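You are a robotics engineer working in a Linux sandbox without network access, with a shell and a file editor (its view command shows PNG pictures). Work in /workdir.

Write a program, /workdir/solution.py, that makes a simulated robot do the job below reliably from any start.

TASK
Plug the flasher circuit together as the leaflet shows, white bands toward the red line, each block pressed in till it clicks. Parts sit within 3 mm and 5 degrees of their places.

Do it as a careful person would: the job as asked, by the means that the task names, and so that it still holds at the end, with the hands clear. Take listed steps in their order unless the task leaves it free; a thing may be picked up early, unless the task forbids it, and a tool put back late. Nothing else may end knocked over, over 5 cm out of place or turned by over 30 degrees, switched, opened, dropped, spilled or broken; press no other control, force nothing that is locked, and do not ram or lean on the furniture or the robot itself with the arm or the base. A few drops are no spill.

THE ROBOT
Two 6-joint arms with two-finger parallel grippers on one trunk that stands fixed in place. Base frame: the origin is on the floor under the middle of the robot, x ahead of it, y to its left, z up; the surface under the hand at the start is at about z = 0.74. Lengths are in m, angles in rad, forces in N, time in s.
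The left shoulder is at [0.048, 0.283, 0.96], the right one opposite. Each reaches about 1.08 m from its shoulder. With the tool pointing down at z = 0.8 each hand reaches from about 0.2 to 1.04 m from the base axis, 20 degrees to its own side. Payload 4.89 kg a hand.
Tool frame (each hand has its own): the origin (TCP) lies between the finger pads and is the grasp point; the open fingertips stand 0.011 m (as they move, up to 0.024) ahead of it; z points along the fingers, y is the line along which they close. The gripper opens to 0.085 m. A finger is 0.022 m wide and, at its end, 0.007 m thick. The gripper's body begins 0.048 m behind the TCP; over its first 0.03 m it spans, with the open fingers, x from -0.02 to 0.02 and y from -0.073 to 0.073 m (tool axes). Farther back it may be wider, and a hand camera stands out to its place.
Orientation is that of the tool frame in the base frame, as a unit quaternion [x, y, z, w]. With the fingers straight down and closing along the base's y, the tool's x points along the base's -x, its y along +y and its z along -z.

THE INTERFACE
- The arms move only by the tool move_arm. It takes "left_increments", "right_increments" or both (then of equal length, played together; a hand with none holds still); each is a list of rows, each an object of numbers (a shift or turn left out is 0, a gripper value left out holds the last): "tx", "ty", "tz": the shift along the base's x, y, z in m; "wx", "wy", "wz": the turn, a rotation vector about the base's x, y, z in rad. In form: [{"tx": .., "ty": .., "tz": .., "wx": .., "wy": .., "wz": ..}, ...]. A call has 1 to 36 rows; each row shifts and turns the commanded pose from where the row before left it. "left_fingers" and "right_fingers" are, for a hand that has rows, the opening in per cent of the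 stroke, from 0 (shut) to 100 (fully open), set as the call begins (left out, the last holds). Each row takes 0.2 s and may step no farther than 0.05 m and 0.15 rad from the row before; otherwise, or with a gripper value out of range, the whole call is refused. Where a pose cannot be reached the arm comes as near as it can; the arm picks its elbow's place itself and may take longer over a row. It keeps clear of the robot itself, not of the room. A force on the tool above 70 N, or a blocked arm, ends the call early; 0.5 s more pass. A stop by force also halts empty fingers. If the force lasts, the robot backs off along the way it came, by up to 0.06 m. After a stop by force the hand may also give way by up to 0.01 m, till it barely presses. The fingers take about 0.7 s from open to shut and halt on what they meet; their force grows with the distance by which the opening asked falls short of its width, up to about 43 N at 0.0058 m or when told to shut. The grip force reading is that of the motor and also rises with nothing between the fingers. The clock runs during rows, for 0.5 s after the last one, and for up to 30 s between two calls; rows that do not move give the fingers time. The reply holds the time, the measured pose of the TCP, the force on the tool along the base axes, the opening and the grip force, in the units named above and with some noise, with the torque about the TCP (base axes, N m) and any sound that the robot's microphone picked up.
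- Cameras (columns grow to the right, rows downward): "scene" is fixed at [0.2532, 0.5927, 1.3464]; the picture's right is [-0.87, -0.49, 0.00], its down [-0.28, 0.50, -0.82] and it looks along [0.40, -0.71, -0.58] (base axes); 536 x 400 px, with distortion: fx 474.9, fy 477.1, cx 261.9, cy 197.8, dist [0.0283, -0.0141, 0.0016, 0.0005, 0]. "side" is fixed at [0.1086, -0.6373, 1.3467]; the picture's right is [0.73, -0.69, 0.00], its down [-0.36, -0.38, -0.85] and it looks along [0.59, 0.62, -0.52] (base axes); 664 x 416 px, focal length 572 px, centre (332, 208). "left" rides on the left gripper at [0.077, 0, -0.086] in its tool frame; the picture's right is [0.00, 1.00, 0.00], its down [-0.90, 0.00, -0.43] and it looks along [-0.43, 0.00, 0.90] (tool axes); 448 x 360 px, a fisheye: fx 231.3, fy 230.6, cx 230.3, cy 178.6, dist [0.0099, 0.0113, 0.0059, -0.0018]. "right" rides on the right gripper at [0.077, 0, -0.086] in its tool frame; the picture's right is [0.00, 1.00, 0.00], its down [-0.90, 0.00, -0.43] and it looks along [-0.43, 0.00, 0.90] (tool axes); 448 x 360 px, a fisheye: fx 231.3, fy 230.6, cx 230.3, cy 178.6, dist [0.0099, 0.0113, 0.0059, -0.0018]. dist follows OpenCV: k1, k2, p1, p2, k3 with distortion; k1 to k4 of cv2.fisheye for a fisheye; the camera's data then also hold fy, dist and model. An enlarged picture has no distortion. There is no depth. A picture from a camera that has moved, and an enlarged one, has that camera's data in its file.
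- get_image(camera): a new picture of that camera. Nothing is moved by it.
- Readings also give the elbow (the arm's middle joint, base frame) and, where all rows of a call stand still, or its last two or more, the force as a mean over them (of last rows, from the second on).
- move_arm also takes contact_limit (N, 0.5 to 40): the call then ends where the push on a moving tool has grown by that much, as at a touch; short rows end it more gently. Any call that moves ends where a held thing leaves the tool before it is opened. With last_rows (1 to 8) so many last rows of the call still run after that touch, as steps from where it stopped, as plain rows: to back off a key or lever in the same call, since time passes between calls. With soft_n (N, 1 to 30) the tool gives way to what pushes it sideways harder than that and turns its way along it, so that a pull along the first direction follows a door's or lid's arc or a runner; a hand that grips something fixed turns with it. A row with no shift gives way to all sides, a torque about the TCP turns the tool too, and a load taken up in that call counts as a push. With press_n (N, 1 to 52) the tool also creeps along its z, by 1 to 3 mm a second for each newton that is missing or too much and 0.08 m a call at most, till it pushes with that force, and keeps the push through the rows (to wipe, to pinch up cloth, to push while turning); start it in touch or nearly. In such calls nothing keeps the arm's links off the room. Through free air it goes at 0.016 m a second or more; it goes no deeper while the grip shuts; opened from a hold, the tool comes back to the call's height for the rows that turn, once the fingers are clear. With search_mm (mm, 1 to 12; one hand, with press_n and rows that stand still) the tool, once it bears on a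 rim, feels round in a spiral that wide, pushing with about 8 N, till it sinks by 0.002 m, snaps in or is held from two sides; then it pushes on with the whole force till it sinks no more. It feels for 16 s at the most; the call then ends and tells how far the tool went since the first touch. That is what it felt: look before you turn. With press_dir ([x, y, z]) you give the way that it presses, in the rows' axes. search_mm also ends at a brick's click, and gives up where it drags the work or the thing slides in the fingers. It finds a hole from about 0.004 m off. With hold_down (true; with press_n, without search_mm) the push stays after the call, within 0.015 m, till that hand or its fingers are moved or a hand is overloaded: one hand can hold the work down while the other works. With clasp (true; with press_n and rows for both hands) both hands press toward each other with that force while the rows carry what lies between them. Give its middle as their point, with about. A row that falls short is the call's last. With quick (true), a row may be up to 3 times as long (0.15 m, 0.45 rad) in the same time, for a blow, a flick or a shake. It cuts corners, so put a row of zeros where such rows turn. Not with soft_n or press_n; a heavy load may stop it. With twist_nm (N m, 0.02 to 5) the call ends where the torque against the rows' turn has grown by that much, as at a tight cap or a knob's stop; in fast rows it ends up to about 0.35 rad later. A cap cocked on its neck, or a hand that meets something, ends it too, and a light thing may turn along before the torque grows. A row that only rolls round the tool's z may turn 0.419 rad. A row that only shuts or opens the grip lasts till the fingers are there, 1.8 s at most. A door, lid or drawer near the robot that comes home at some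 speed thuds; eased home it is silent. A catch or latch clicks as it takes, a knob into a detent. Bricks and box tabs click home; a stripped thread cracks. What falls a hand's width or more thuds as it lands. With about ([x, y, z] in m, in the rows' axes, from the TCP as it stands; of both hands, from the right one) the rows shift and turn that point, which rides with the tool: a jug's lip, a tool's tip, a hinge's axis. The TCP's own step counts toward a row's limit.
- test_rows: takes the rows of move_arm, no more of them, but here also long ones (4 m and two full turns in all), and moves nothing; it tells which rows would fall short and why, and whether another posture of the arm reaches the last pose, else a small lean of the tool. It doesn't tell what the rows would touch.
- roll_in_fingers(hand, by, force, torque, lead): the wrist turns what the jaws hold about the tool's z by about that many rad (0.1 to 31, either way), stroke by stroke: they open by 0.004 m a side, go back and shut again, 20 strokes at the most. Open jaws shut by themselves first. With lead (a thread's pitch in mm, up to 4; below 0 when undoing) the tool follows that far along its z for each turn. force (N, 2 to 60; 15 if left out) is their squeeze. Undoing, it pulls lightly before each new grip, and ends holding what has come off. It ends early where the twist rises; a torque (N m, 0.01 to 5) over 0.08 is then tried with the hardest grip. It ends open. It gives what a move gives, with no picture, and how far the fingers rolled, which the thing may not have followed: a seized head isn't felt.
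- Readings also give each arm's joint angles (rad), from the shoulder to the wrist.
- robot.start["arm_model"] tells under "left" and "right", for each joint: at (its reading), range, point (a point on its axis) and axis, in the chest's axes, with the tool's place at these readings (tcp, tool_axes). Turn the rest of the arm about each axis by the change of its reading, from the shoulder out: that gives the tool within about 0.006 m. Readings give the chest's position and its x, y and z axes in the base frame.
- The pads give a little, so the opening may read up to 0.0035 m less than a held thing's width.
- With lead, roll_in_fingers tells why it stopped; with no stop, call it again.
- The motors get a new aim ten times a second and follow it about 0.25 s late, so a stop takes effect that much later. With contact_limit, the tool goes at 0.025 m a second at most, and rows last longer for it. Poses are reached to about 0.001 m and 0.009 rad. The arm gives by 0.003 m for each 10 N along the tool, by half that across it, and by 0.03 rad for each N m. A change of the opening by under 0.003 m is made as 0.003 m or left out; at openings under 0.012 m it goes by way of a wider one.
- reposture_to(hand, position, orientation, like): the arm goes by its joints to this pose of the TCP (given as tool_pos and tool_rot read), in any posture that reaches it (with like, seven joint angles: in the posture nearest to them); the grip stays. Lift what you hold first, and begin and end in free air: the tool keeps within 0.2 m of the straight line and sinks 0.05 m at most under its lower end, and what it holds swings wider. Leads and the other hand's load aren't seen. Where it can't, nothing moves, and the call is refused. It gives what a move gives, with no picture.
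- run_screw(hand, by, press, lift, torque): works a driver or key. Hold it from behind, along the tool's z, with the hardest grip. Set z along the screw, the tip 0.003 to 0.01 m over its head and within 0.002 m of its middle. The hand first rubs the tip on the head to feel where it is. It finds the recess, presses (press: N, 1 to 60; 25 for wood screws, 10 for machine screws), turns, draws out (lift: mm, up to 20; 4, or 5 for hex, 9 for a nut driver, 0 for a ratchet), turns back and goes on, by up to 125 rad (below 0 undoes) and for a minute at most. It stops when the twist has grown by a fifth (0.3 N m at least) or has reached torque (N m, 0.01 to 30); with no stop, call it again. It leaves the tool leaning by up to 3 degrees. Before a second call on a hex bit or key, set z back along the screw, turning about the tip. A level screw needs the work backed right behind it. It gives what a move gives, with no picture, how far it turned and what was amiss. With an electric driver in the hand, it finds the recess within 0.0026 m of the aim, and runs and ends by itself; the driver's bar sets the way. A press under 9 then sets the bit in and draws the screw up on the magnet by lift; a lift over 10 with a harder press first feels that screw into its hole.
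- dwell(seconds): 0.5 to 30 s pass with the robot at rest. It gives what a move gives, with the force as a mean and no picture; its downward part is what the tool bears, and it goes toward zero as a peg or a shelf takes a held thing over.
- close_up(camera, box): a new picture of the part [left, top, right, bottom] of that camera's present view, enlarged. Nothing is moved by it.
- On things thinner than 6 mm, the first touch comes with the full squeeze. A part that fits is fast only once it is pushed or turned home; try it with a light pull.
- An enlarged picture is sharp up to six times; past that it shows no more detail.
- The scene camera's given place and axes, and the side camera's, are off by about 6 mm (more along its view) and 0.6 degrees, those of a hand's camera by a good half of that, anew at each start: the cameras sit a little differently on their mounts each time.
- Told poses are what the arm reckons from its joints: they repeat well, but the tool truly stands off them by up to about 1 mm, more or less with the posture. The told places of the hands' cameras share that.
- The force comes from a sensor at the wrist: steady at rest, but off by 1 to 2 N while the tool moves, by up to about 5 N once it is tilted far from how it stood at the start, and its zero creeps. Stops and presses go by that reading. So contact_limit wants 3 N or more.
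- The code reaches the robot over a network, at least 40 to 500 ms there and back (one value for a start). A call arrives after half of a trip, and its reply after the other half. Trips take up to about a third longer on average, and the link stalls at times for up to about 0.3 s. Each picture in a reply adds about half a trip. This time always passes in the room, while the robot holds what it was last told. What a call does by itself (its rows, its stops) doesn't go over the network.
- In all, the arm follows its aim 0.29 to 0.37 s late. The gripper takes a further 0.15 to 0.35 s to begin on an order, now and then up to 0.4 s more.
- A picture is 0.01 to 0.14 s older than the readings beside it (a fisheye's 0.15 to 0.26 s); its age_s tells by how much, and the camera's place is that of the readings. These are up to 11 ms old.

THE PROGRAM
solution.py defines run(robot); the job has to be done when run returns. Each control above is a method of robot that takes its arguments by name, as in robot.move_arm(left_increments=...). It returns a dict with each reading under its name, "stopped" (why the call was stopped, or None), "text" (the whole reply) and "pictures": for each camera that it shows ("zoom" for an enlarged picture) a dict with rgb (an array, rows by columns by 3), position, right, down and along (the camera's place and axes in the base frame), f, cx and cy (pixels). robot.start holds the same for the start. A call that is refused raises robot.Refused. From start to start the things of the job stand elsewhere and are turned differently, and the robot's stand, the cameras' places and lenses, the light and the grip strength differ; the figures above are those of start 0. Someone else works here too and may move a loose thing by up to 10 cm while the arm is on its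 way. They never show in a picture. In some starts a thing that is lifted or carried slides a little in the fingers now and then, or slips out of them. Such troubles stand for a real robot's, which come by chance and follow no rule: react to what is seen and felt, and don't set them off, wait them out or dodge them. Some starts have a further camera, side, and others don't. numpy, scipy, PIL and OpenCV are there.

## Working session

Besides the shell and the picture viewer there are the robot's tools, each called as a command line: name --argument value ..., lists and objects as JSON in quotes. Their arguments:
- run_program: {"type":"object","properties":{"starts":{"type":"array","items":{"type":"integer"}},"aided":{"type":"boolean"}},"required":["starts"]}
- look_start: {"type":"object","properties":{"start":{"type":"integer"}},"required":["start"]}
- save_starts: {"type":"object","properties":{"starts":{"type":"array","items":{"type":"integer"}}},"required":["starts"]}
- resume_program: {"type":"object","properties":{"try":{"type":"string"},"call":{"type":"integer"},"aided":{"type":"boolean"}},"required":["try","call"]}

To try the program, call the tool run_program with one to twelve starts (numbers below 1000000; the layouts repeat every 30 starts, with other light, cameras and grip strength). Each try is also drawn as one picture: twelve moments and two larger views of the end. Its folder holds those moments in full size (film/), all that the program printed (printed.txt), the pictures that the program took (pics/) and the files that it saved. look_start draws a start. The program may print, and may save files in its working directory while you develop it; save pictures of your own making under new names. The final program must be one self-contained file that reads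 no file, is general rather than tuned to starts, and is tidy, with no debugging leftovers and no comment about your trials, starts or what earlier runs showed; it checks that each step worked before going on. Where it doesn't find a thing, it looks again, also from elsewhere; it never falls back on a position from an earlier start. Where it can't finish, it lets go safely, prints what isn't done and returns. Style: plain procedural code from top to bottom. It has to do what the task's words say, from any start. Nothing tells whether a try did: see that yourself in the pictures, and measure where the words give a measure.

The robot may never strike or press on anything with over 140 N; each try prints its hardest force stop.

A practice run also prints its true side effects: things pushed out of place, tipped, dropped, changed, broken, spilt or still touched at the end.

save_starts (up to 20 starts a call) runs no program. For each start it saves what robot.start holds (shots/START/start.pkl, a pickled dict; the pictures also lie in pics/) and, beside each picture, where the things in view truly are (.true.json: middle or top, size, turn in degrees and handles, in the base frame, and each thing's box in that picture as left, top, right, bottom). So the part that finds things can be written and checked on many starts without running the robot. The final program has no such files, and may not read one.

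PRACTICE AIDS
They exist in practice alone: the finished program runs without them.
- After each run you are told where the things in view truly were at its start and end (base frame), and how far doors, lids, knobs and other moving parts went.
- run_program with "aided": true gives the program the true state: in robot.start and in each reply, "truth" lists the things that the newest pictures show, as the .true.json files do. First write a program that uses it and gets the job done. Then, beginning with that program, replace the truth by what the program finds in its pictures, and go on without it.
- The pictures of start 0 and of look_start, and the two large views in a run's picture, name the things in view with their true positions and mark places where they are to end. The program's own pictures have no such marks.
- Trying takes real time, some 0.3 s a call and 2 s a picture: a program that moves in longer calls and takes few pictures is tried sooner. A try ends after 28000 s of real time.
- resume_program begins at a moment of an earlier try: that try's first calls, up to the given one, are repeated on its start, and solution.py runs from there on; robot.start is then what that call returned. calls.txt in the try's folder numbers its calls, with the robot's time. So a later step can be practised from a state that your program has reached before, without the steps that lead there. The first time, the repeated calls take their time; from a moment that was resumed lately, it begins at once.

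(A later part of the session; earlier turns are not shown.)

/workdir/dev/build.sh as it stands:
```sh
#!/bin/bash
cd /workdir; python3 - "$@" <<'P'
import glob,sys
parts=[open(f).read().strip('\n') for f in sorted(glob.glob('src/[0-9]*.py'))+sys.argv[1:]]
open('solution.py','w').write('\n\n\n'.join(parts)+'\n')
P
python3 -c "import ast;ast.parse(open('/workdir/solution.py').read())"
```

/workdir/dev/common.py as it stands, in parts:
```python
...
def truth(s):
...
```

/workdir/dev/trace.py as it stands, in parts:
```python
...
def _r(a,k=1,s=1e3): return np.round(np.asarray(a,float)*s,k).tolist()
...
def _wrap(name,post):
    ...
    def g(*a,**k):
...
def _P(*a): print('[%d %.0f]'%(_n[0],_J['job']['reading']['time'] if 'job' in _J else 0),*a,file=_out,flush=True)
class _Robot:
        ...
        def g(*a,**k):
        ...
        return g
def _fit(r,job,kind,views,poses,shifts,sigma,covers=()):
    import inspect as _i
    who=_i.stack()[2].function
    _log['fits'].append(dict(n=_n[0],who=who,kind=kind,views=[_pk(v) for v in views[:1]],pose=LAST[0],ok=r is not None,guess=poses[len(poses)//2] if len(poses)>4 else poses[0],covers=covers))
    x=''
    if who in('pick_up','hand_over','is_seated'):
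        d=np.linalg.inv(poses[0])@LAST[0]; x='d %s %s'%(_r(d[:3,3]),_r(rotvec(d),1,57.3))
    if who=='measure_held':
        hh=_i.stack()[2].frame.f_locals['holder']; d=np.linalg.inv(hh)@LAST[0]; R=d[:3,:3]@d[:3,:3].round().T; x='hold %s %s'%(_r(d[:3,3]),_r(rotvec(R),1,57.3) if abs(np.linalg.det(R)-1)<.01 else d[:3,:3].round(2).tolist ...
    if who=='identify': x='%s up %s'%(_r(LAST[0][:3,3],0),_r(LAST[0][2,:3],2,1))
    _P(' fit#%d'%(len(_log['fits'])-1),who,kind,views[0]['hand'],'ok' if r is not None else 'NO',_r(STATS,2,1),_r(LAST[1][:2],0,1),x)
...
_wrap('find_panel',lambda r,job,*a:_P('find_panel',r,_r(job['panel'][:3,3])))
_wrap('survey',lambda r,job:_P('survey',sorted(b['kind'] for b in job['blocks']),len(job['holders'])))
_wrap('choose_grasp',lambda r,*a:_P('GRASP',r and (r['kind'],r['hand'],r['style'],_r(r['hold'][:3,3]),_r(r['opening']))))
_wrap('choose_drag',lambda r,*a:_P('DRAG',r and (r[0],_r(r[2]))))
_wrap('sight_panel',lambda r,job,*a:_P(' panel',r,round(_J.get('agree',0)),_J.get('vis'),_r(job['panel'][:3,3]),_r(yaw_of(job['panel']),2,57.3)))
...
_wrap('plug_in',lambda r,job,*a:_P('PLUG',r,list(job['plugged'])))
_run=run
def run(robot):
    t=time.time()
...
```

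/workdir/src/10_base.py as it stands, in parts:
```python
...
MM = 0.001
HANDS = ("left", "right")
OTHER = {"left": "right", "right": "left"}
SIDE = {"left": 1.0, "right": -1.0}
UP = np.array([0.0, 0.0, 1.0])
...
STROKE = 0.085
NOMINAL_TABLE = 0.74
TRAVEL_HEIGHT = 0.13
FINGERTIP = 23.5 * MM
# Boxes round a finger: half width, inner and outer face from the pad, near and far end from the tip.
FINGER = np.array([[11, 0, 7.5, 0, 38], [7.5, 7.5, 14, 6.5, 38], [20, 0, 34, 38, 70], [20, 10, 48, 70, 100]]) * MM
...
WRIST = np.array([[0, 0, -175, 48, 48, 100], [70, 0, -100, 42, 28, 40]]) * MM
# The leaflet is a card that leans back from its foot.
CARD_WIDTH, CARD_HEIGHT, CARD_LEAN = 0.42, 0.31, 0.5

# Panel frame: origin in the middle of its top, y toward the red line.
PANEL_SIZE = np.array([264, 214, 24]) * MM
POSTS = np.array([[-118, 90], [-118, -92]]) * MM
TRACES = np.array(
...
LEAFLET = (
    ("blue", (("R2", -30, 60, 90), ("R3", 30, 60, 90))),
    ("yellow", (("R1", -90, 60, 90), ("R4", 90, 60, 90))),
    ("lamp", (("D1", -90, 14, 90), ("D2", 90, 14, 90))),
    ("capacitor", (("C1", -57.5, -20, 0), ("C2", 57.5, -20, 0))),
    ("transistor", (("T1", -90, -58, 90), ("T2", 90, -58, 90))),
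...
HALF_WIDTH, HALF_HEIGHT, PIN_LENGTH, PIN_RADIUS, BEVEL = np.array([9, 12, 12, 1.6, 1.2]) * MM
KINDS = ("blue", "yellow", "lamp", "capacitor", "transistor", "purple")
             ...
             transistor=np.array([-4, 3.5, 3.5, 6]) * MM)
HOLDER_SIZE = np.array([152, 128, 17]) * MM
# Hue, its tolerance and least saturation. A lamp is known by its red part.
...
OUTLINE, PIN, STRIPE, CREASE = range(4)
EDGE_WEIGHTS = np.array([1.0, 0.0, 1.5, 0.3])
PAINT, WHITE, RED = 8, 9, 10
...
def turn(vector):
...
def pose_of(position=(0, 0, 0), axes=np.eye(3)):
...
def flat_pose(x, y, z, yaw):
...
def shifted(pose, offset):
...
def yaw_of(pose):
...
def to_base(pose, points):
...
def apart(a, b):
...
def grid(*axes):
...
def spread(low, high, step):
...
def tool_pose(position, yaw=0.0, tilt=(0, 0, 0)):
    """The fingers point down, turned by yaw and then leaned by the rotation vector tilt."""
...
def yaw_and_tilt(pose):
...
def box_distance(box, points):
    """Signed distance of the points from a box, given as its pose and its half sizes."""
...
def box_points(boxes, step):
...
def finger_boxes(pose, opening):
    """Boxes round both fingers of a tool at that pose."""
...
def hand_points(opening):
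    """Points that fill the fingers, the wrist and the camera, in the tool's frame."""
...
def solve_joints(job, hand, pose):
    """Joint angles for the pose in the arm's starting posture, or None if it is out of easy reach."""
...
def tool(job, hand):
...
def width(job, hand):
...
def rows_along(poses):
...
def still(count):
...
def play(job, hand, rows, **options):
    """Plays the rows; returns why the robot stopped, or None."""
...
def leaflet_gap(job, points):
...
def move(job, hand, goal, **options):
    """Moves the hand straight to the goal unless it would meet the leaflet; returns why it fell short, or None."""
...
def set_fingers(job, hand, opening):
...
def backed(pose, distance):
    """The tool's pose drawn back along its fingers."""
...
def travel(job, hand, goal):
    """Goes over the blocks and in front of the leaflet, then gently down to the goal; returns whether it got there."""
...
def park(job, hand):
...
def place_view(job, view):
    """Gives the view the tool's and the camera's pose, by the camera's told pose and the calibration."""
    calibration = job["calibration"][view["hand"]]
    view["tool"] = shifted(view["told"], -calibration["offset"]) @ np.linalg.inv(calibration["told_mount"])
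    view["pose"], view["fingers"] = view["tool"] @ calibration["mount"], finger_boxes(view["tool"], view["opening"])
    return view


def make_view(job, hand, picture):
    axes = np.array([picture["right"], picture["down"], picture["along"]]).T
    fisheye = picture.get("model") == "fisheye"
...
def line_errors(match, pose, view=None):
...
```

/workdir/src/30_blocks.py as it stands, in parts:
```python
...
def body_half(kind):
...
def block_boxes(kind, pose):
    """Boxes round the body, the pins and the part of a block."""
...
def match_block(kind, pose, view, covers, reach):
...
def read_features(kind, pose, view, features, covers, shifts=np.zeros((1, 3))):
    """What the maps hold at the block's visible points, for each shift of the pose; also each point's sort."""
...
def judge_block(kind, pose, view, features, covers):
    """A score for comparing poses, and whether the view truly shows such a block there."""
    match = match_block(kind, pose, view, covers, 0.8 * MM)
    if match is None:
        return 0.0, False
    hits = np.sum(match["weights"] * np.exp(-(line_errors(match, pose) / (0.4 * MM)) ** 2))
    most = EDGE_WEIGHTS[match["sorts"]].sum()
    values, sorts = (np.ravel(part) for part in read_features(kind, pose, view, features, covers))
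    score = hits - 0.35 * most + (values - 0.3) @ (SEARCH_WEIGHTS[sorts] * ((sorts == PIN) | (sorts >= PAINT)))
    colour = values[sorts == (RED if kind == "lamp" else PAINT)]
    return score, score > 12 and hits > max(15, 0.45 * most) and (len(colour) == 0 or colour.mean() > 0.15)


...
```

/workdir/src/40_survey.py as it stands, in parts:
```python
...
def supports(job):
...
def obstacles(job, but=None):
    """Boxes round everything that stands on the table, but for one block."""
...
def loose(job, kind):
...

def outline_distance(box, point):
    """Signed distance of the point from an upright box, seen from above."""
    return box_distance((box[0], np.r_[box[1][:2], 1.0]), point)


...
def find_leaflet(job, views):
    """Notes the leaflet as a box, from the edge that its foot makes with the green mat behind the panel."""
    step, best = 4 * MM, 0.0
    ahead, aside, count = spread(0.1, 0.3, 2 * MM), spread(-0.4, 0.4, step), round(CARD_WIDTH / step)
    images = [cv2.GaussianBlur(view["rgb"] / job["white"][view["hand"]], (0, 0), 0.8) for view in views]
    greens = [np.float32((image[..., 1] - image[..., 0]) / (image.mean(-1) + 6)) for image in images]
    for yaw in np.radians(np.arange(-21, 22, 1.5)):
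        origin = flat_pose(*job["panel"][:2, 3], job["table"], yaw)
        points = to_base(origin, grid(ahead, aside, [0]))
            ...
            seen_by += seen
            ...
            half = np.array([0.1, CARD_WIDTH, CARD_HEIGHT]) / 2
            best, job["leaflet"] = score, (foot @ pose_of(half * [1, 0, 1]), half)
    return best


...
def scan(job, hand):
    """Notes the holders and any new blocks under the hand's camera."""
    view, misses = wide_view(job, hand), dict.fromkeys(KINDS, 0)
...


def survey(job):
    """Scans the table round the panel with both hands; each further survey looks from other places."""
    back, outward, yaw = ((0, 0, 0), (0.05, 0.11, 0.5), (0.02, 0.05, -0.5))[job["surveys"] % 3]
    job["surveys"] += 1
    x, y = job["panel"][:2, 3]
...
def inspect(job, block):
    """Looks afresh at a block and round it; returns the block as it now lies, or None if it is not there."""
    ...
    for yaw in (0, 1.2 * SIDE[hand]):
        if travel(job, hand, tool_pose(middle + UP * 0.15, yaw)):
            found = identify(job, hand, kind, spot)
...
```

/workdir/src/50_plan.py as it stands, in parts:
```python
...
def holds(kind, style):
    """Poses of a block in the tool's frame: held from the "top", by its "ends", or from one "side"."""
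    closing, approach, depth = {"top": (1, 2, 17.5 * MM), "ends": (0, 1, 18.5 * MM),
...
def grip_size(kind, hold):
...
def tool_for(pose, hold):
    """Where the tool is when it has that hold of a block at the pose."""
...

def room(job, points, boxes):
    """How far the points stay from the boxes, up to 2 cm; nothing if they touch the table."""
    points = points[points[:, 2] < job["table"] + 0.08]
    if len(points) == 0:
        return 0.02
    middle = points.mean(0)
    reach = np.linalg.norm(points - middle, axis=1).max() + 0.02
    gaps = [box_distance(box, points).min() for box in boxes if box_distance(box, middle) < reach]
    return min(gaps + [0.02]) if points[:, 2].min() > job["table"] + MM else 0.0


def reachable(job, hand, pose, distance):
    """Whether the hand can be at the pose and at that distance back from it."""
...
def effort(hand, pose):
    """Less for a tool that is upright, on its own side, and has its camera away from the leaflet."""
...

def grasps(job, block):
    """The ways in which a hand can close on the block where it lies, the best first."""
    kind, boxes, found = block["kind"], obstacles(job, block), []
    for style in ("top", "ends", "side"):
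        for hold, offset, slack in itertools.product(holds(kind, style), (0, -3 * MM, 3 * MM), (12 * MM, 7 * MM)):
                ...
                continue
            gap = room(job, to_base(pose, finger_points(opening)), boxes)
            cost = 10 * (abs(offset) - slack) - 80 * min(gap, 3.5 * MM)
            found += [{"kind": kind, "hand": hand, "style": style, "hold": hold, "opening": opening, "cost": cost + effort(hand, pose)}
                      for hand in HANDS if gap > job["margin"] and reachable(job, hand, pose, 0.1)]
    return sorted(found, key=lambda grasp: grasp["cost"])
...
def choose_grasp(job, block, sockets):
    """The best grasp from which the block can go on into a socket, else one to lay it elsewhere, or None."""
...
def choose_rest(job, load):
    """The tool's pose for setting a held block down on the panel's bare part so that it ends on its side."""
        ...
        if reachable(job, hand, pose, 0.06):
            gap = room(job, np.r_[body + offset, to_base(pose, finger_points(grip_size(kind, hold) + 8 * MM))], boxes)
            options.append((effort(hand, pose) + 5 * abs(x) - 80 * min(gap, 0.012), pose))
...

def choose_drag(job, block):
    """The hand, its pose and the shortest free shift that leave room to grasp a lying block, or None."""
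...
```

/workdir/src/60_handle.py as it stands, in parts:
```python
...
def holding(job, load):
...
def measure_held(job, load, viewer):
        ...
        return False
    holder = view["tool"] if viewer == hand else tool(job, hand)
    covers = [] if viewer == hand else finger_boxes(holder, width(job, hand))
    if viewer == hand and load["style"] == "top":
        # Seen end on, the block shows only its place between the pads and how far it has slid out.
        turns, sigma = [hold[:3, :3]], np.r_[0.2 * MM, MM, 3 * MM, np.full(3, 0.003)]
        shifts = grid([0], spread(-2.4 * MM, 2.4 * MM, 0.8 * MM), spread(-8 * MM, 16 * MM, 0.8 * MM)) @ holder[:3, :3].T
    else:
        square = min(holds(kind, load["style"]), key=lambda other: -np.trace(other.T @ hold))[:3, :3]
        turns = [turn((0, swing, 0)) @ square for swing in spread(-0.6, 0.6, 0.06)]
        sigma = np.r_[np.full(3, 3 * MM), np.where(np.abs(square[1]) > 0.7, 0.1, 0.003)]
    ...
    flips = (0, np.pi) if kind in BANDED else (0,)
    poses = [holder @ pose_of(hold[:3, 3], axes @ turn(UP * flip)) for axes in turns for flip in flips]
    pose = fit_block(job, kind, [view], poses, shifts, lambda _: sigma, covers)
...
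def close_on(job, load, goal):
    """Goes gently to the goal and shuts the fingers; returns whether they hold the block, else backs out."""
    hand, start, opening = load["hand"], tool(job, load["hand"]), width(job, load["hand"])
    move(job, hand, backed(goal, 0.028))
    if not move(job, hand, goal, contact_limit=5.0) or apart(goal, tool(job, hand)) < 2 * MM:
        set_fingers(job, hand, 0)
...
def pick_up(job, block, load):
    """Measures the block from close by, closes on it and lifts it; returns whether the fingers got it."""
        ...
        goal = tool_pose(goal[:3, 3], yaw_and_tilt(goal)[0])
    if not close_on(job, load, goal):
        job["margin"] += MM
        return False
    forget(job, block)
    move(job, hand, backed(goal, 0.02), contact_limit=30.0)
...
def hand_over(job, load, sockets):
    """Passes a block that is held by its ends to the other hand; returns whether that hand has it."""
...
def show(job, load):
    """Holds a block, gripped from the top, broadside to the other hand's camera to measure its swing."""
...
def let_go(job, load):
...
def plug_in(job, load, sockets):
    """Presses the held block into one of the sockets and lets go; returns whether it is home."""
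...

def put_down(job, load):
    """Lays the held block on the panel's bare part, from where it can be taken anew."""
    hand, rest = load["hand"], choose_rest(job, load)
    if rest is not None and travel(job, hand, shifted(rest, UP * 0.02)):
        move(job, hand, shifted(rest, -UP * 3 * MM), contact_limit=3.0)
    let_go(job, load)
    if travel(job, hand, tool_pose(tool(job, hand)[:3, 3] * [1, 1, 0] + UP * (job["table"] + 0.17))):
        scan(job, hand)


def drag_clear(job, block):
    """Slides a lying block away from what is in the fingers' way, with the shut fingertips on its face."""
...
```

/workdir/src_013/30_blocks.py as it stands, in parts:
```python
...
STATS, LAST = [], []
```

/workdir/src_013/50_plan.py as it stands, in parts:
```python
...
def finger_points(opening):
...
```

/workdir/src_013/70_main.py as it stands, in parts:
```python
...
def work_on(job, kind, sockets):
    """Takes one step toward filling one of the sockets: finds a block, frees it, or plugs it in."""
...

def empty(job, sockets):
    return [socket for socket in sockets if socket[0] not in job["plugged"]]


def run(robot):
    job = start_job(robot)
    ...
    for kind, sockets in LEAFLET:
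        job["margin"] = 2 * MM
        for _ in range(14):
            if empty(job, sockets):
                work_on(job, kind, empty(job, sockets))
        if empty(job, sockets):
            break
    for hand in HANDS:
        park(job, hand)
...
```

```bash
cd /workdir && python3 - <<'E'
import re
def sub(path, old, new):
    s=open(path).read()
    assert s.count(old)==1, (path, s.count(old), old[:60])
    open(path,'w').write(s.replace(old,new))
def put(path, name, text):
    s=open(path).read()+'\n\nX'
    m=re.search(r'(?:@functools.cache\n)?def %s\(.*?\n\n\n(?=\S)'%name, s, re.S)
    open(path,'w').write(s.replace(m.group(0),text.strip('\n')+'\n\n\n')[:-1].rstrip('\n')+'\n')
B='src/10_base.py'; K='src/30_blocks.py'; S='src/40_survey.py'; P='src/50_plan.py'; H='src/60_handle.py'; M='src/70_main.py'
sub(K,'''    return score, score > 12 and hits > max(15, 0.45 * most) and (len(colour) == 0 or colour.mean() > 0.15)''',
'''    coloured = len(colour) == 0 or colour.mean() > 0.15
    return score, coloured and score > 15 and hits > max(15, (0.33 if score > 40 else 0.45) * most)''')
sub(B,'''# The leaflet is a card that leans back from its foot.
CARD_WIDTH, CARD_HEIGHT, CARD_LEAN = 0.42, 0.31, 0.5
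''','''# The leaflet is a card that leans back from its foot.
CARD_WIDTH, CARD_HEIGHT, CARD_LEAN = 0.42, 0.31, 0.5
# Ways to look over the table: the tool's yaw, its places ahead of the panel and its places to the side.
SURVEYS = ((0.0, (-0.08, 0.03, 0.13), (0.12, 0.33)), (0.5, (-0.13, -0.01, 0.11), (0.02, 0.23, 0.44)),
           (-0.5, (-0.1, 0.02, 0.14), (0.07, 0.22, 0.38)))
''')
sub(S,'''            best, job["leaflet"] = score, (foot @ pose_of(half * [1, 0, 1]), half)
    return best
''','''            best, job["leaflet"] = score, (foot @ pose_of(half * [1, 0, 1]), half + 5 * MM)
''')
sub(S,'''    """Notes the holders and any new blocks under the hand's camera."""''','''    """Notes the holders and any new blocks under the hand's camera; returns the view."""''')
sub(S,'''is None


def survey''','''is None
    return view


def survey''')
put(S,'survey','''
def survey(job, yaw, aheads, asides):
    """Scans the table round the panel with both hands."""
    views = []
    for hand in HANDS:
        park(job, OTHER[hand])
        for row, aside in enumerate(asides):
            for ahead in aheads[::-1] if row % 2 else aheads:
                pose = tool_pose(job["panel"][:3, 3] + (ahead, SIDE[hand] * aside, 0.165), yaw)
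                if solve_joints(job, hand, pose) is not None and not move(job, hand, pose):
                    views.append(scan(job, hand))
    find_leaflet(job, views)


def hover(job, hand, point, yaw=0.0):
    """Brings the hand over the point, as low as the leaflet allows; returns whether it got there."""
    for height, back in ((0.16, 0), (0.19, 0.02), (0.22, 0.04), (0.25, 0.06)):
        pose = tool_pose((point[0] - back, point[1], job["table"] + height), yaw)
        if leaflet_gap(job, to_base(pose, hand_points(STROKE))) > 5 * MM and solve_joints(job, hand, pose) is not None:
            return travel(job, hand, pose)
    return False
''')
sub(S,'''        if travel(job, hand, tool_pose(middle + UP * 0.15, yaw)):''','''        if hover(job, hand, middle, yaw):''')
put(P,'room','''
def room(job, points, boxes):
    """How far the points stay from the boxes and the leaflet, up to 2 cm; nothing if they touch the table."""
    gaps, low = [0.02, leaflet_gap(job, points)], points[points[:, 2] < job["table"] + 0.08]
    if len(low) > 0:
        middle = low.mean(0)
        reach = np.linalg.norm(low - middle, axis=1).max() + 0.02
        gaps += [box_distance(box, low).min() for box in boxes if box_distance(box, middle) < reach]
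    return min(gaps) if points[:, 2].min() > job["table"] + MM else 0.0
''')
sub(P,'''def grasps(job, block):''','''def setbacks(job, block):
    """The tool's poses at which something went amiss with a block at this place."""
    return [pose for pose in job["setbacks"] if apart(pose, block["pose"]) < 0.03]


def grasps(job, block):''')
sub(P,'''            gap = room(job, to_base(pose, finger_points(opening)), boxes)
            cost = 10 * (abs(offset) - slack) - 80 * min(gap, 3.5 * MM)
''','''            gap = room(job, to_base(pose, hand_points(opening)), boxes)
            repeats = sum(pose[:3, 0] @ tried[:3, 0] > 0.7 for tried in setbacks(job, block))
            cost = repeats + 10 * (abs(offset) - slack) - 80 * min(gap, 3.5 * MM)
''')
sub(P,'gap > job["margin"] and','gap > CLEARANCE and')
sub(P,'to_base(pose, finger_points(grip_size(kind, hold) + 8 * MM))','to_base(pose, hand_points(grip_size(kind, hold) + 8 * MM))')
sub(B,'TRAVEL_HEIGHT = 0.13\n','TRAVEL_HEIGHT = 0.13\nCLEARANCE = 2 * MM\n')
put(P,'choose_drag','''
def choose_press(job, hand, block):
    """The pose for setting the shut fingers on a block, leaning them where they need the room, or None."""
    pose, boxes, options = block["pose"], obstacles(job, block), []
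    top = pose[:3, 3] + UP * (np.abs(pose[2, :3]) @ body_half(block["kind"]))
    level = pose[:3, np.abs(pose[2, :3]).argmin()]
    for yaw, lean in itertools.product(np.arctan2(level[1], level[0]) + np.arange(4) * np.pi / 2, (0, 0.2, 0.4)):
        tip = FINGER[0, 0] * (lean > 0), 0, FINGERTIP
        press = tool_pose(top, yaw) @ pose_of(axes=turn((0, -lean, 0))) @ pose_of(np.negative(tip))
        gap = min(room(job, to_base(backed(press, back), hand_points(0.0)), boxes) for back in (0, 0.05))
        if gap > 0 and reachable(job, hand, press, 0.05):
            options.append((effort(hand, press) + lean / 2 - 80 * min(gap, 6 * MM), press))
    return min(options, key=lambda option: option[0], default=(0, None))[1]


def choose_drag(job, block, press, shortest):
    """The shortest free shift of a block under the pressing fingers that leaves room to grasp it, or None."""
    kind, pose, boxes = block["kind"], block["pose"], obstacles(job, block)
    grips = [to_base(tool_for(pose, hold), hand_points(grip_size(kind, hold) + 12 * MM))
             for style in STYLES for hold in holds(kind, style) if tool_for(pose, hold)[2, 2] < -0.8]
    body = box_points(block_boxes(kind, pose), 3 * MM)
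    moving = np.r_[body[body[:, 2] > body[:, 2].min() + 6 * MM], to_base(press, hand_points(0.0))]
    least, front = min(room(job, moving, boxes) - 0.5 * MM, MM), min(pose[0, 3], job["panel"][0, 3] - 0.15)
    ways = [turn(UP * yaw)[0] for yaw in np.arange(24) * np.pi / 12 - yaw_and_tilt(press)[0]]
    for distance in spread(6 * MM, 0.12, 6 * MM):
        ways = [way for way in ways if room(job, moving + way * distance, boxes) > least and pose[0, 3] + way[0] * distance >= front]
        gaps = [max((room(job, grip + way * distance, boxes) for grip in grips), default=0) - MM * way[0]
                for way in ways if distance >= shortest]
        if max(gaps, default=0) > CLEARANCE + 5 * MM:
            return ways[np.argmax(gaps)] * (distance + 3 * MM)
    return None
''')
sub(P,'for style in ("top", "ends", "side"):','for style in STYLES:')
sub(B,'HOLDER_SIZE =','# A block is held from the top, by its two ends, or from one side.\nSTYLES = ("top", "ends", "side")\nHOLDER_SIZE =')
sub(P,'''"""Poses of a block in the tool's frame: held from the "top", by its "ends", or from one "side"."""''','''"""The poses in the tool's frame of a block that is held in that style."""''')
# handling
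sub(H,'''    holder = view["tool"] if viewer == hand else tool(job, hand)
    covers = [] if viewer == hand else finger_boxes(holder, width(job, hand))
    if viewer == hand and load["style"] == "top":
        # Seen end on, the block shows only its place between the pads and how far it has slid out.
        turns, sigma = [hold[:3, :3]], np.r_[0.2 * MM, MM, 3 * MM, np.full(3, 0.003)]
        shifts = grid([0], spread(-2.4 * MM, 2.4 * MM, 0.8 * MM), spread(-8 * MM, 16 * MM, 0.8 * MM)) @ holder[:3, :3].T
''','''    holder = view["tool"] if viewer == hand else tool(job, hand)
    covers = finger_boxes(holder, grip_size(kind, hold) + 2 * MM)
    if viewer == hand:
        view["fingers"] = []
    if viewer == hand and load["style"] == "top":
        # Seen end on, the block shows only its place between the pads and how far it has slid out.
        turns, sigma = [hold[:3, :3]], np.r_[0.2 * MM, 0.5 * MM, 3 * MM, np.full(3, 0.003)]
        shifts = grid([0], [0], spread(-8 * MM, 16 * MM, 0.4 * MM)) @ holder[:3, :3].T
''')
sub(H,'pose_of(hold[:3, 3], axes @','pose_of(hold[:3, 3] * [1, 0, 1], axes @')
sub(H,'''    move(job, hand, backed(goal, 0.028))
    if not move(''','''    if not move(''')
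sub(H,'''    if not close_on(job, load, goal):
        job["margin"] += MM
        return False
''','''    if not close_on(job, load, goal):
        return False
''')
put(H,'put_down','''
def put_down(job, load):
    """Lays the held block on the panel's bare part, from where it can be taken anew."""
    hand, rest = load["hand"], choose_rest(job, load)
    if rest is not None and travel(job, hand, shifted(rest, UP * 0.02)):
        move(job, hand, shifted(rest, -UP * 3 * MM), contact_limit=3.0)
    let_go(job, load)
''')
put(H,'drag_clear','''
def drag_clear(job, block, shortest):
    """Slides a block to where there is room to grasp it, with the shut fingertips on it; returns whether it did."""
    hand, slid = "left" if block["pose"][1, 3] > 0 else "right", False
    press = choose_press(job, hand, block)
    shift = None if press is None or in_holes(job, block) else choose_drag(job, block, press, shortest)
    if shift is None:
        return False
    park(job, OTHER[hand])
    set_fingers(job, hand, 0)
    if travel(job, hand, shifted(press, UP * 0.015)):
        move(job, hand, shifted(press, -UP * 4 * MM), contact_limit=3.0)
        slid = apart(press, tool(job, hand)) < 3 * MM
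    if slid:
        poses = [shifted(press, s * shift) for s in spread(0, 1, 3 * MM / np.linalg.norm(shift))]
        play(job, hand, still(2) + rows_along(poses) + still(1), press_n=5.0, press_dir=[0.0, 0.0, -1.0])
        block["pose"] = shifted(block["pose"], (tool(job, hand) - press)[:3, 3] * [1, 1, 0])
    move(job, hand, backed(tool(job, hand), 0.04))
    hover(job, hand, block["pose"][:3, 3])
    set_fingers(job, hand, 0.045)
    return slid
''')
sub(S,'''def outline_distance(''','''def in_holes(job, block):
    """Whether the block stands upright with its pins in a holder or the panel."""
    return block["pose"][2, 2] > 0.9 and any(box_distance(box, block["pose"][:3, 3]) < HALF_HEIGHT + 8 * MM for box in supports(job))


def outline_distance(''')
put(M,'work_on','''
def fetch(job, block, sockets):
    """Picks the block up, or slides it to a better place for the next try; returns the load or None."""
    load, stubborn = choose_grasp(job, block, sockets), len(setbacks(job, block)) >= 2
    if (load is None or stubborn) and drag_clear(job, block, 0.04 * stubborn):
        return None
    if load is not None and pick_up(job, block, load):
        return load
    job["setbacks"].append(block["pose"] if load is None else tool_for(block["pose"], load["hold"]))
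    return None


def deliver(job, load, sockets):
    """Brings a held block into one of the sockets; failing that, empties the hand and looks where the block is."""
    if load["style"] == "top":
        show(job, load)
    for _ in range(2):
        if load["style"] == "ends" and holding(job, load):
            hand_over(job, load, sockets)
    if load["style"] == "top" and plug_in(job, load, sockets):
        return
    if holding(job, load):
        put_down(job, load)
    hovering = hover(job, load["hand"], tool(job, load["hand"])[:3, 3])
    set_fingers(job, load["hand"], 0.045)
    if hovering:
        scan(job, load["hand"])


def fill(job, kind, sockets):
    """Plugs blocks of one kind into their sockets; returns whether all are filled."""
    for _ in range(14):
        free = empty(job, sockets)
        for way in SURVEYS:
            if len(loose(job, kind)) < len(free):
                survey(job, *way)
        if not free or not loose(job, kind):
            break
        block = inspect(job, min(loose(job, kind), key=lambda block: len(setbacks(job, block)) - block["pose"][2, 3]))
        load = None if block is None else fetch(job, block, free)
        if load is not None:
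            deliver(job, load, free)
    return not empty(job, sockets)
''')
sub(M,'''        job["margin"] = 2 * MM
        for _ in range(14):
            if empty(job, sockets):
                work_on(job, kind, empty(job, sockets))
        if empty(job, sockets):
            break
''','''        if not fill(job, kind, sockets):
            break
''')
s=open(M).read()
e='''def empty(job, sockets):
    return [socket for socket in sockets if socket[0] not in job["plugged"]]


'''
s=s.replace(e,'').replace('def fill(',e+'def fill('); open(M,'w').write(s)
# trace: capture the judged values
T='dev/trace.py'
sub(T,"def _fit(r,job","""STATS,LAST,_cands=[],[],[]
_judge=judge_block
def judge_block(kind,pose,view,features,covers):
    r=_judge(kind,pose,view,features,covers); m=match_block(kind,pose,view,covers,0.8*MM); st=[0]
    if m is not None:
        hits=np.sum(m['weights']*np.exp(-(line_errors(m,pose)/(0.4*MM))**2)); v,so=(np.ravel(p) for p in read_features(kind,pose,view,features,covers))
        c=v[so==(RED if kind=='lamp' else PAINT)]
        st=[r[0],hits,hits/EDGE_WEIGHTS[m['sorts']].sum(),c.mean() if len(c) else -1,v[so==PIN].mean() if (so==PIN).any() else -1]
    if _cands and _cands[-1][1] is pose: _cands[-1][0]+=r[0]
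    else: _cands.append([r[0],pose,st])
    return r
def _fit(r,job""")
sub(T,"    import inspect as _i\n","    import inspect as _i\n    _cands.sort(key=lambda c:-c[0]); STATS[:]=_cands[0][2]; LAST[:]=[_cands[0][1],[c[0] for c in _cands]]; _cands.clear()\n")
sub(T,"lambda r,job:_P('survey',sorted(b['kind'] for b in job['blocks']),len(job['holders']))","lambda r,job,*a:_P('survey',sorted(b['kind'] for b in job['blocks']),len(job['holders']),len(job['blocks']),job['leaflet'] and (_r(to_base(job['leaflet'][0],(5e-3-job['leaflet'][1])*[1,0,1]),0).__str__().strip('[]'),_r(yaw_of(job['leaflet'][0]),0,57.3)))")
sub(T,"_P('DRAG',r and (r[0],_r(r[2])))","_P('DRAG',r is not None and _r(r),_r(a[2][2,:3],2,1))")
sub(T,"_run=run\n","_wrap('move',lambda r,job,h,g,**k:r and 'leaflet' in r and _P('  LEAFLET',h,_r(g[:3,3])))\n_wrap('travel',lambda r,job,h,g:r or _P('  TRAVEL False',h,_r(g[:3,3]),_r(tool(job,h)[:3,3])))\n_wrap('inspect',lambda r,job,b:r is None and _P('INSPECT None',b['kind'],_r(b['pose'][:3,3])))\n_run=run\n")
E
cat > dev/t21.py <<'E'
exec(open('/workdir/dev/common.py').read())
# plan for every block of every layout from the truth
class R: pass
def tjob(s):
    st=pickle.load(open(f'/workdir/shots/{s}/start.pkl','rb')); T=truth(s)
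    job={'arm_model':st['arm_model'],'table':0.74,'chest':pose_of(st['chest position'],np.array(st['chest axes']).T),'roll_sign':{h:np.sign(st['arm_model'][h]['axis'][6][2]) for h in HANDS},'holders':[],'blocks':[],'plugged':{},'setbacks':[],'leaflet':None}
    for t in T:
        c=np.array(t['centre']); y=np.radians(t.get('yaw',0))
        if t['name']=='plug-in panel': job['panel']=flat_pose(c[0],c[1],0.764,y)
        if t['name']=='block holder': job['holders'].append(flat_pose(c[0],c[1],0.757,y))
        if t['name']=='leaflet':
            f=c[:2]+turn(UP*y)[:2,1]*-0.0965; half=np.array([0.1,CARD_WIDTH,CARD_HEIGHT])/2
            job['leaflet']=(flat_pose(*f,0.74,y+np.pi/2)@pose_of(axes=turn((0,CARD_LEAN,0)))@pose_of(half*[1,0,1]),half+5*MM)
    return job,T
if __name__=='__main__':
  for s in range(30):
    job,T=tjob(s)
    print(s,job['leaflet'] is not None,[(t['name'][:3],t['tilt'],t['yaw'],t['centre'][0]) for t in T if t['name'].endswith('block') and t['centre'][0]>job['holders'][0][0,3]+0.15])
E
python3 dev/t21.py
```

```text
0 False [('yel', 90, -53.0, 0.816)]
1 True [('yel', 90, -85.0, 0.802), ('yel', 90, -112.0, 0.757), ('blu', 90, -10.0, 0.783)]
2 False []
3 False []
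4 False []
5 True [('blu', 90, -159.0, 0.845)]
6 False []
7 False [('blu', 90, 114.0, 0.784)]
8 False []
9 False [('blu', 90, 141.0, 0.8)]
10 True [('tra', 90, -80.0, 0.761)]
11 True [('yel', 90, 86.0, 0.777), ('blu', 90, 159.0, 0.763)]
12 True [('tra', 90, -82.0, 0.8), ('yel', 90, 76.0, 0.826)]
13 False [('cap', 90, 84.0, 0.823)]
14 False []
15 False [('tra', 90, 5.0, 0.894)]
16 False [('blu', 90, 64.0, 0.809)]
17 False [('lam', 90, -171.0, 0.845)]
18 False []
19 True [('cap', 90, 34.0, 0.798)]
20 True [('tra', 90, -114.0, 0.86)]
21 False [('tra', 90, -101.0, 0.931)]
22 False [('lam', 90, 95.0, 0.836), ('tra', 90, 176.0, 0.805), ('lam', 90, -101.0, 0.809)]
23 False [('lam', 90, 168.0, 0.834)]
24 False [('cap', 90, -105.0, 0.749)]
25 False []
26 False [('cap', 90, -34.0, 0.811), ('blu', 90, 37.0, 0.753)]
27 True []
28 True [('yel', 90, 48.0, 0.765)]
29 False []
```

```bash
cd /workdir && cat > dev/t22.py <<'E'
__name__='x'; exec(open('/workdir/dev/t21.py').read())
for s in (1,5,10,11,12,19,20,27,28):
    job,T=tjob(s); B,h=job['leaflet']; print(s,to_base(B,(5*MM-h)*[1,0,1])[:2]-job['panel'][:2,3],np.degrees(yaw_of(B)).round(),job['panel'][:2,3],job['holders'][0][0,3],np.degrees(yaw_of(job['panel'])).round())
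job,T=tjob(20); rng=np.random.default_rng(0); B,h=job['leaflet']; foot=to_base(B,(5*MM-h)*[1,0,1])
n=0
while n<25:
    p=foot+[rng.uniform(-0.06,0.12),rng.choice([-1,1])*rng.uniform(0.1,0.32),0.009]
    kind=rng.choice(KINDS[:5]); pose=pose_of(p,turn(UP*rng.uniform(0,6.3))@turn((-np.pi/2,0,0)))
    if leaflet_gap(job,box_points(block_boxes(kind,pose),4*MM))<0.003 or (abs(p[1]-foot[1])<0.23 and p[0]>foot[0]): continue
    b={'kind':kind,'pose':pose}; job['blocks']=[b]; t=time.time(); n+=1
    g=choose_grasp(job,b,dict(LEAFLET)[kind]); out=g and (g['hand'],g['style'],tool_for(pose,g['hold'])[:2,0].round(1))
    if g is None:
        pr=choose_press(job,'left' if p[1]>0 else 'right',b); out=('press',None if pr is None else (pr[:3,2].round(2),choose_drag(job,b,pr,0)))
    print((p-foot).round(3)[:2],int(np.degrees(yaw_of(pose))),out,round(time.time()-t,1))
E
python3 dev/t22.py
```

```text
1 [0.1345 0.0127] -1.0 [ 0.634 -0.002] 0.597 -88.0
5 [ 0.1535 -0.0233] -1.0 [ 0.667 -0.04 ] 0.647 -90.0
10 [ 0.1585 -0.031 ] 0.0 [0.617 0.11 ] 0.597 -90.0
11 [0.1635 0.007 ] 0.0 [0.607 0.018] 0.597 6.0
12 [ 0.1506 -0.0649] -3.0 [0.667 0.06 ] 0.647 -90.0
19 [ 0.1355 -0.0153] -1.0 [0.625 0.071] 0.558 -93.0
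20 [0.1465 0.0237] -1.0 [ 0.678 -0.045] 0.647 -92.0
27 [0.1376 0.0516] 2.0 [0.619 0.023] 0.597 -90.0
28 [0.1999 0.0136] 5.0 [0.563 0.062] 0.597 -180.0
[0.038 0.279] 0 ('left', 'ends', array([-0.,  1.])) 0.2
[0.094 0.261] 63 ('press', None) 0.1
[-0.055 -0.248] -126 ('right', 'ends', array([-0.8,  0.6])) 0.4
[0.051 0.319] -5 ('left', 'ends', array([0.1, 1. ])) 0.3
[0.063 0.251] 140 ('press', (array([ 0.3 , -0.25, -0.92]), array([-0.0042,  0.0448,  0.    ]))) 0.4
[-0.036  0.216] 111 ('left', 'ends', array([-0.9, -0.4])) 0.4
[0.027 0.305] 129 ('left', 'ends', array([-0.8, -0.6])) 0.4
[-0.045 -0.273] 86 ('right', 'ends', array([-1. ,  0.1])) 0.4
[ 0.052 -0.309] 166 ('right', 'ends', array([-0.2, -1. ])) 0.3
[ 0.015 -0.256] -23 ('right', 'ends', array([-0.4, -0.9])) 0.3
[-0.039 -0.304] -10 ('right', 'ends', array([-0.2, -1. ])) 0.4
[-0.057 -0.316] -14 ('right', 'ends', array([-0.3, -1. ])) 0.4
[-0.033  0.296] -63 ('left', 'ends', array([-0.9, -0.5])) 0.3
[ 0.026 -0.276] -26 ('right', 'ends', array([-0.4, -0.9])) 0.3
[-0.053  0.235] 10 ('left', 'ends', array([-0.2,  1. ])) 0.4
[ 0.069 -0.267] -174 ('press', (array([-0.02,  0.2 , -0.98]), array([-0.0026, -0.0148,  0.    ]))) 0.2
[ 0.107 -0.285] 24 ('right', 'ends', array([ 0.4, -0.9])) 0.3
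[ 0.002 -0.313] -157 ('right', 'ends', array([-0.4,  0.9])) 0.4
[-0.013 -0.295] 81 ('right', 'ends', array([-1. ,  0.1])) 0.4
[-0.038  0.229] -159 ('left', 'ends', array([-0.3,  0.9])) 0.4
[0.087 0.311] 133 ('left', 'ends', array([-0.7, -0.7])) 0.4
[ 0.039 -0.287] 52 ('right', 'ends', array([-0.8,  0.6])) 0.3
[-0.046 -0.16 ] -106 ('press', None) 0.1
[0.11 0.29] 21 ('left', 'ends', array([-0.4,  0.9])) 0.3
[-0.003 -0.294] -66 ('right', 'ends', array([-0.9, -0.4])) 0.4
```

```bash
cd /workdir && python3 - <<'E'
def sub(path, old, new):
    s=open(path).read()
    assert s.count(old)==1, (path, s.count(old), old[:60])
    open(path,'w').write(s.replace(old,new))
P='src/50_plan.py'
sub(P,'''    level = pose[:3, np.abs(pose[2, :3]).argmin()]
    for yaw, lean in itertools.product(np.arctan2(level[1], level[0]) + np.arange(4) * np.pi / 2, (0, 0.2, 0.4)):
''','''    along = pose[:3, np.argmax(body_half(block["kind"]) * (np.abs(pose[2, :3]) < 0.7))]
    for yaw, lean in itertools.product(np.arctan2(along[1], along[0]) + np.arange(8) * np.pi / 4, (0, 0.2, 0.4, 0.55)):
''')
sub(P,'''    ways = [turn(UP * yaw)[0] for yaw in np.arange(24) * np.pi / 12 - yaw_and_tilt(press)[0]]''','''    ways = [turn(UP * yaw)[:, 0] for yaw in yaw_and_tilt(press)[0] + np.arange(24) * np.pi / 12]''')
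E
sed -i 's/^for s in (1,5.*/for s in ():/; s/while n<25/while n<60/; s/    print((p-foot)/    if g is None: print((p-foot)/; s/or (abs(p\[1\]-foot\[1\])<0.23/or room(job,box_points(block_boxes(kind,shifted(pose,UP*0.002)),4*MM),supports(job))<=0 or (abs(p[1]-foot[1])<0.23/; s/uniform(0.1,0.32)/uniform(0.1,0.28)/' dev/t22.py; python3 dev/t22.py
```

```text
[0.038 0.247] 0 ('press', (array([ 0.01, -0.39, -0.92]), array([-0.0005,  0.027 ,  0.    ]))) 0.4
[0.027 0.268] 129 ('press', (array([ 0.,  0., -1.]), array([0.0028, 0.0269, 0.    ]))) 0.3
[ 0.026 -0.244] -26 ('press', (array([ 0.17,  0.35, -0.92]), array([-0.0121, -0.0241,  0.    ]))) 0.3
[ 0.107 -0.251] 24 ('press', (array([ 0.19,  0.49, -0.85]), array([-0.0046, -0.0448,  0.    ]))) 0.4
[0.087 0.273] 133 ('press', (array([ 0.,  0., -1.]), array([0.0006, 0.021 , 0.    ]))) 0.4
[ 0.039 -0.253] 52 ('press', (array([ 0.24,  0.31, -0.92]), array([-0.0059, -0.0446,  0.    ]))) 0.6
[0.11  0.256] 21 ('press', (array([ 0.14, -0.36, -0.92]), array([-0.0037,  0.0328,  0.    ]))) 0.5
[0.06  0.267] -89 ('press', (array([ 0.,  0., -1.]), array([-0.0001,  0.033 ,  0.    ]))) 0.5
[ 0.034 -0.277] -153 ('press', (array([ 0.,  0., -1.]), array([-0.001, -0.015,  0.   ]))) 0.4
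[ 0.097 -0.264] -83 ('press', (array([ 0.24,  0.3 , -0.92]), array([-0.0058, -0.0386,  0.    ]))) 0.5
[0.084 0.243] 81 ('press', (array([-0.06, -0.38, -0.92]), array([-0.0063,  0.0567,  0.    ]))) 0.6
[0.031 0.264] 171 ('press', (array([ 0.,  0., -1.]), array([-0.0018,  0.0149,  0.    ]))) 0.4
[ 0.042 -0.262] 31 ('press', (array([ 0.05,  0.19, -0.98]), array([ 0.0006, -0.033 ,  0.    ]))) 0.5
[ 0.088 -0.251] -86 ('press', (array([-0.02,  0.39, -0.92]), array([ 0.0031, -0.0509,  0.    ]))) 0.7
[ 0.064 -0.248] 64 ('press', (array([ 0.17,  0.35, -0.92]), array([ 0.0046, -0.0568,  0.    ]))) 0.5
[0.116 0.277] -57 ('press', (array([ 0.,  0., -1.]), array([-0.0008,  0.021 ,  0.    ]))) 0.3
[0.035 0.24 ] 61 ('press', (array([ 0.11, -0.37, -0.92]), array([-0.0239,  0.0228,  0.    ]))) 0.3
[ 0.065 -0.275] -117 ('press', (array([ 0.09,  0.18, -0.98]), array([ 0.0011, -0.027 ,  0.    ]))) 0.3
[0.069 0.28 ] -79 ('press', (array([ 0.,  0., -1.]), array([0.0018, 0.0209, 0.    ]))) 0.3
[ 0.068 -0.26 ] 95 ('press', (array([ 0.25,  0.3 , -0.92]), array([-0.0062, -0.0385,  0.    ]))) 0.4
[0.098 0.242] 67 ('press', (array([ 0.2 , -0.48, -0.85]), array([0.0073, 0.0565, 0.    ]))) 0.4
[0.088 0.253] -39 ('press', (array([ 0.04, -0.39, -0.92]), array([-0.004 ,  0.0388,  0.    ]))) 0.4
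[0.115 0.241] 171 ('press', (array([-0.06, -0.39, -0.92]), array([-0.0045,  0.0387,  0.    ]))) 0.3
[ 0.076 -0.277] 154 ('press', (array([ 0.08,  0.18, -0.98]), array([-0.0027, -0.0148,  0.    ]))) 0.3
```

```bash
cd /workdir && dev/build.sh dev/trace.py && python3 -m pyflakes solution.py 2>/dev/null | head; python3 - <<'E'
import ast,builtins
src=open('/workdir/solution.py').read(); t=ast.parse(src)
names={n.id for n in ast.walk(t) if isinstance(n,ast.Name) and isinstance(n.ctx,ast.Store)}|{n.name for n in ast.walk(t) if isinstance(n,(ast.FunctionDef,ast.ClassDef))}|{a.arg for n in ast.walk(t) if isinstance(n,ast.arguments) for a in n.args+n.kwonlyargs+[x for x in(n.vararg,n.kwarg) if x]}|{(a.asname or a.name) for n in ast.walk(t) if isinstance(n,(ast.Import,ast.ImportFrom)) for a in n.names}
print({n.id for n in ast.walk(t) if isinstance(n,ast.Name) and n.id not in names and not hasattr(builtins,n.id)})
used={n.id for n in ast.walk(t) if isinstance(n,ast.Name) and isinstance(n.ctx,ast.Load)}
print([n.name for n in t.body if isinstance(n,ast.FunctionDef) and n.name not in used])
E
grep -n "margin\"\]\|surveys\"\]" src/*.py
```

```text
set()
[]
```

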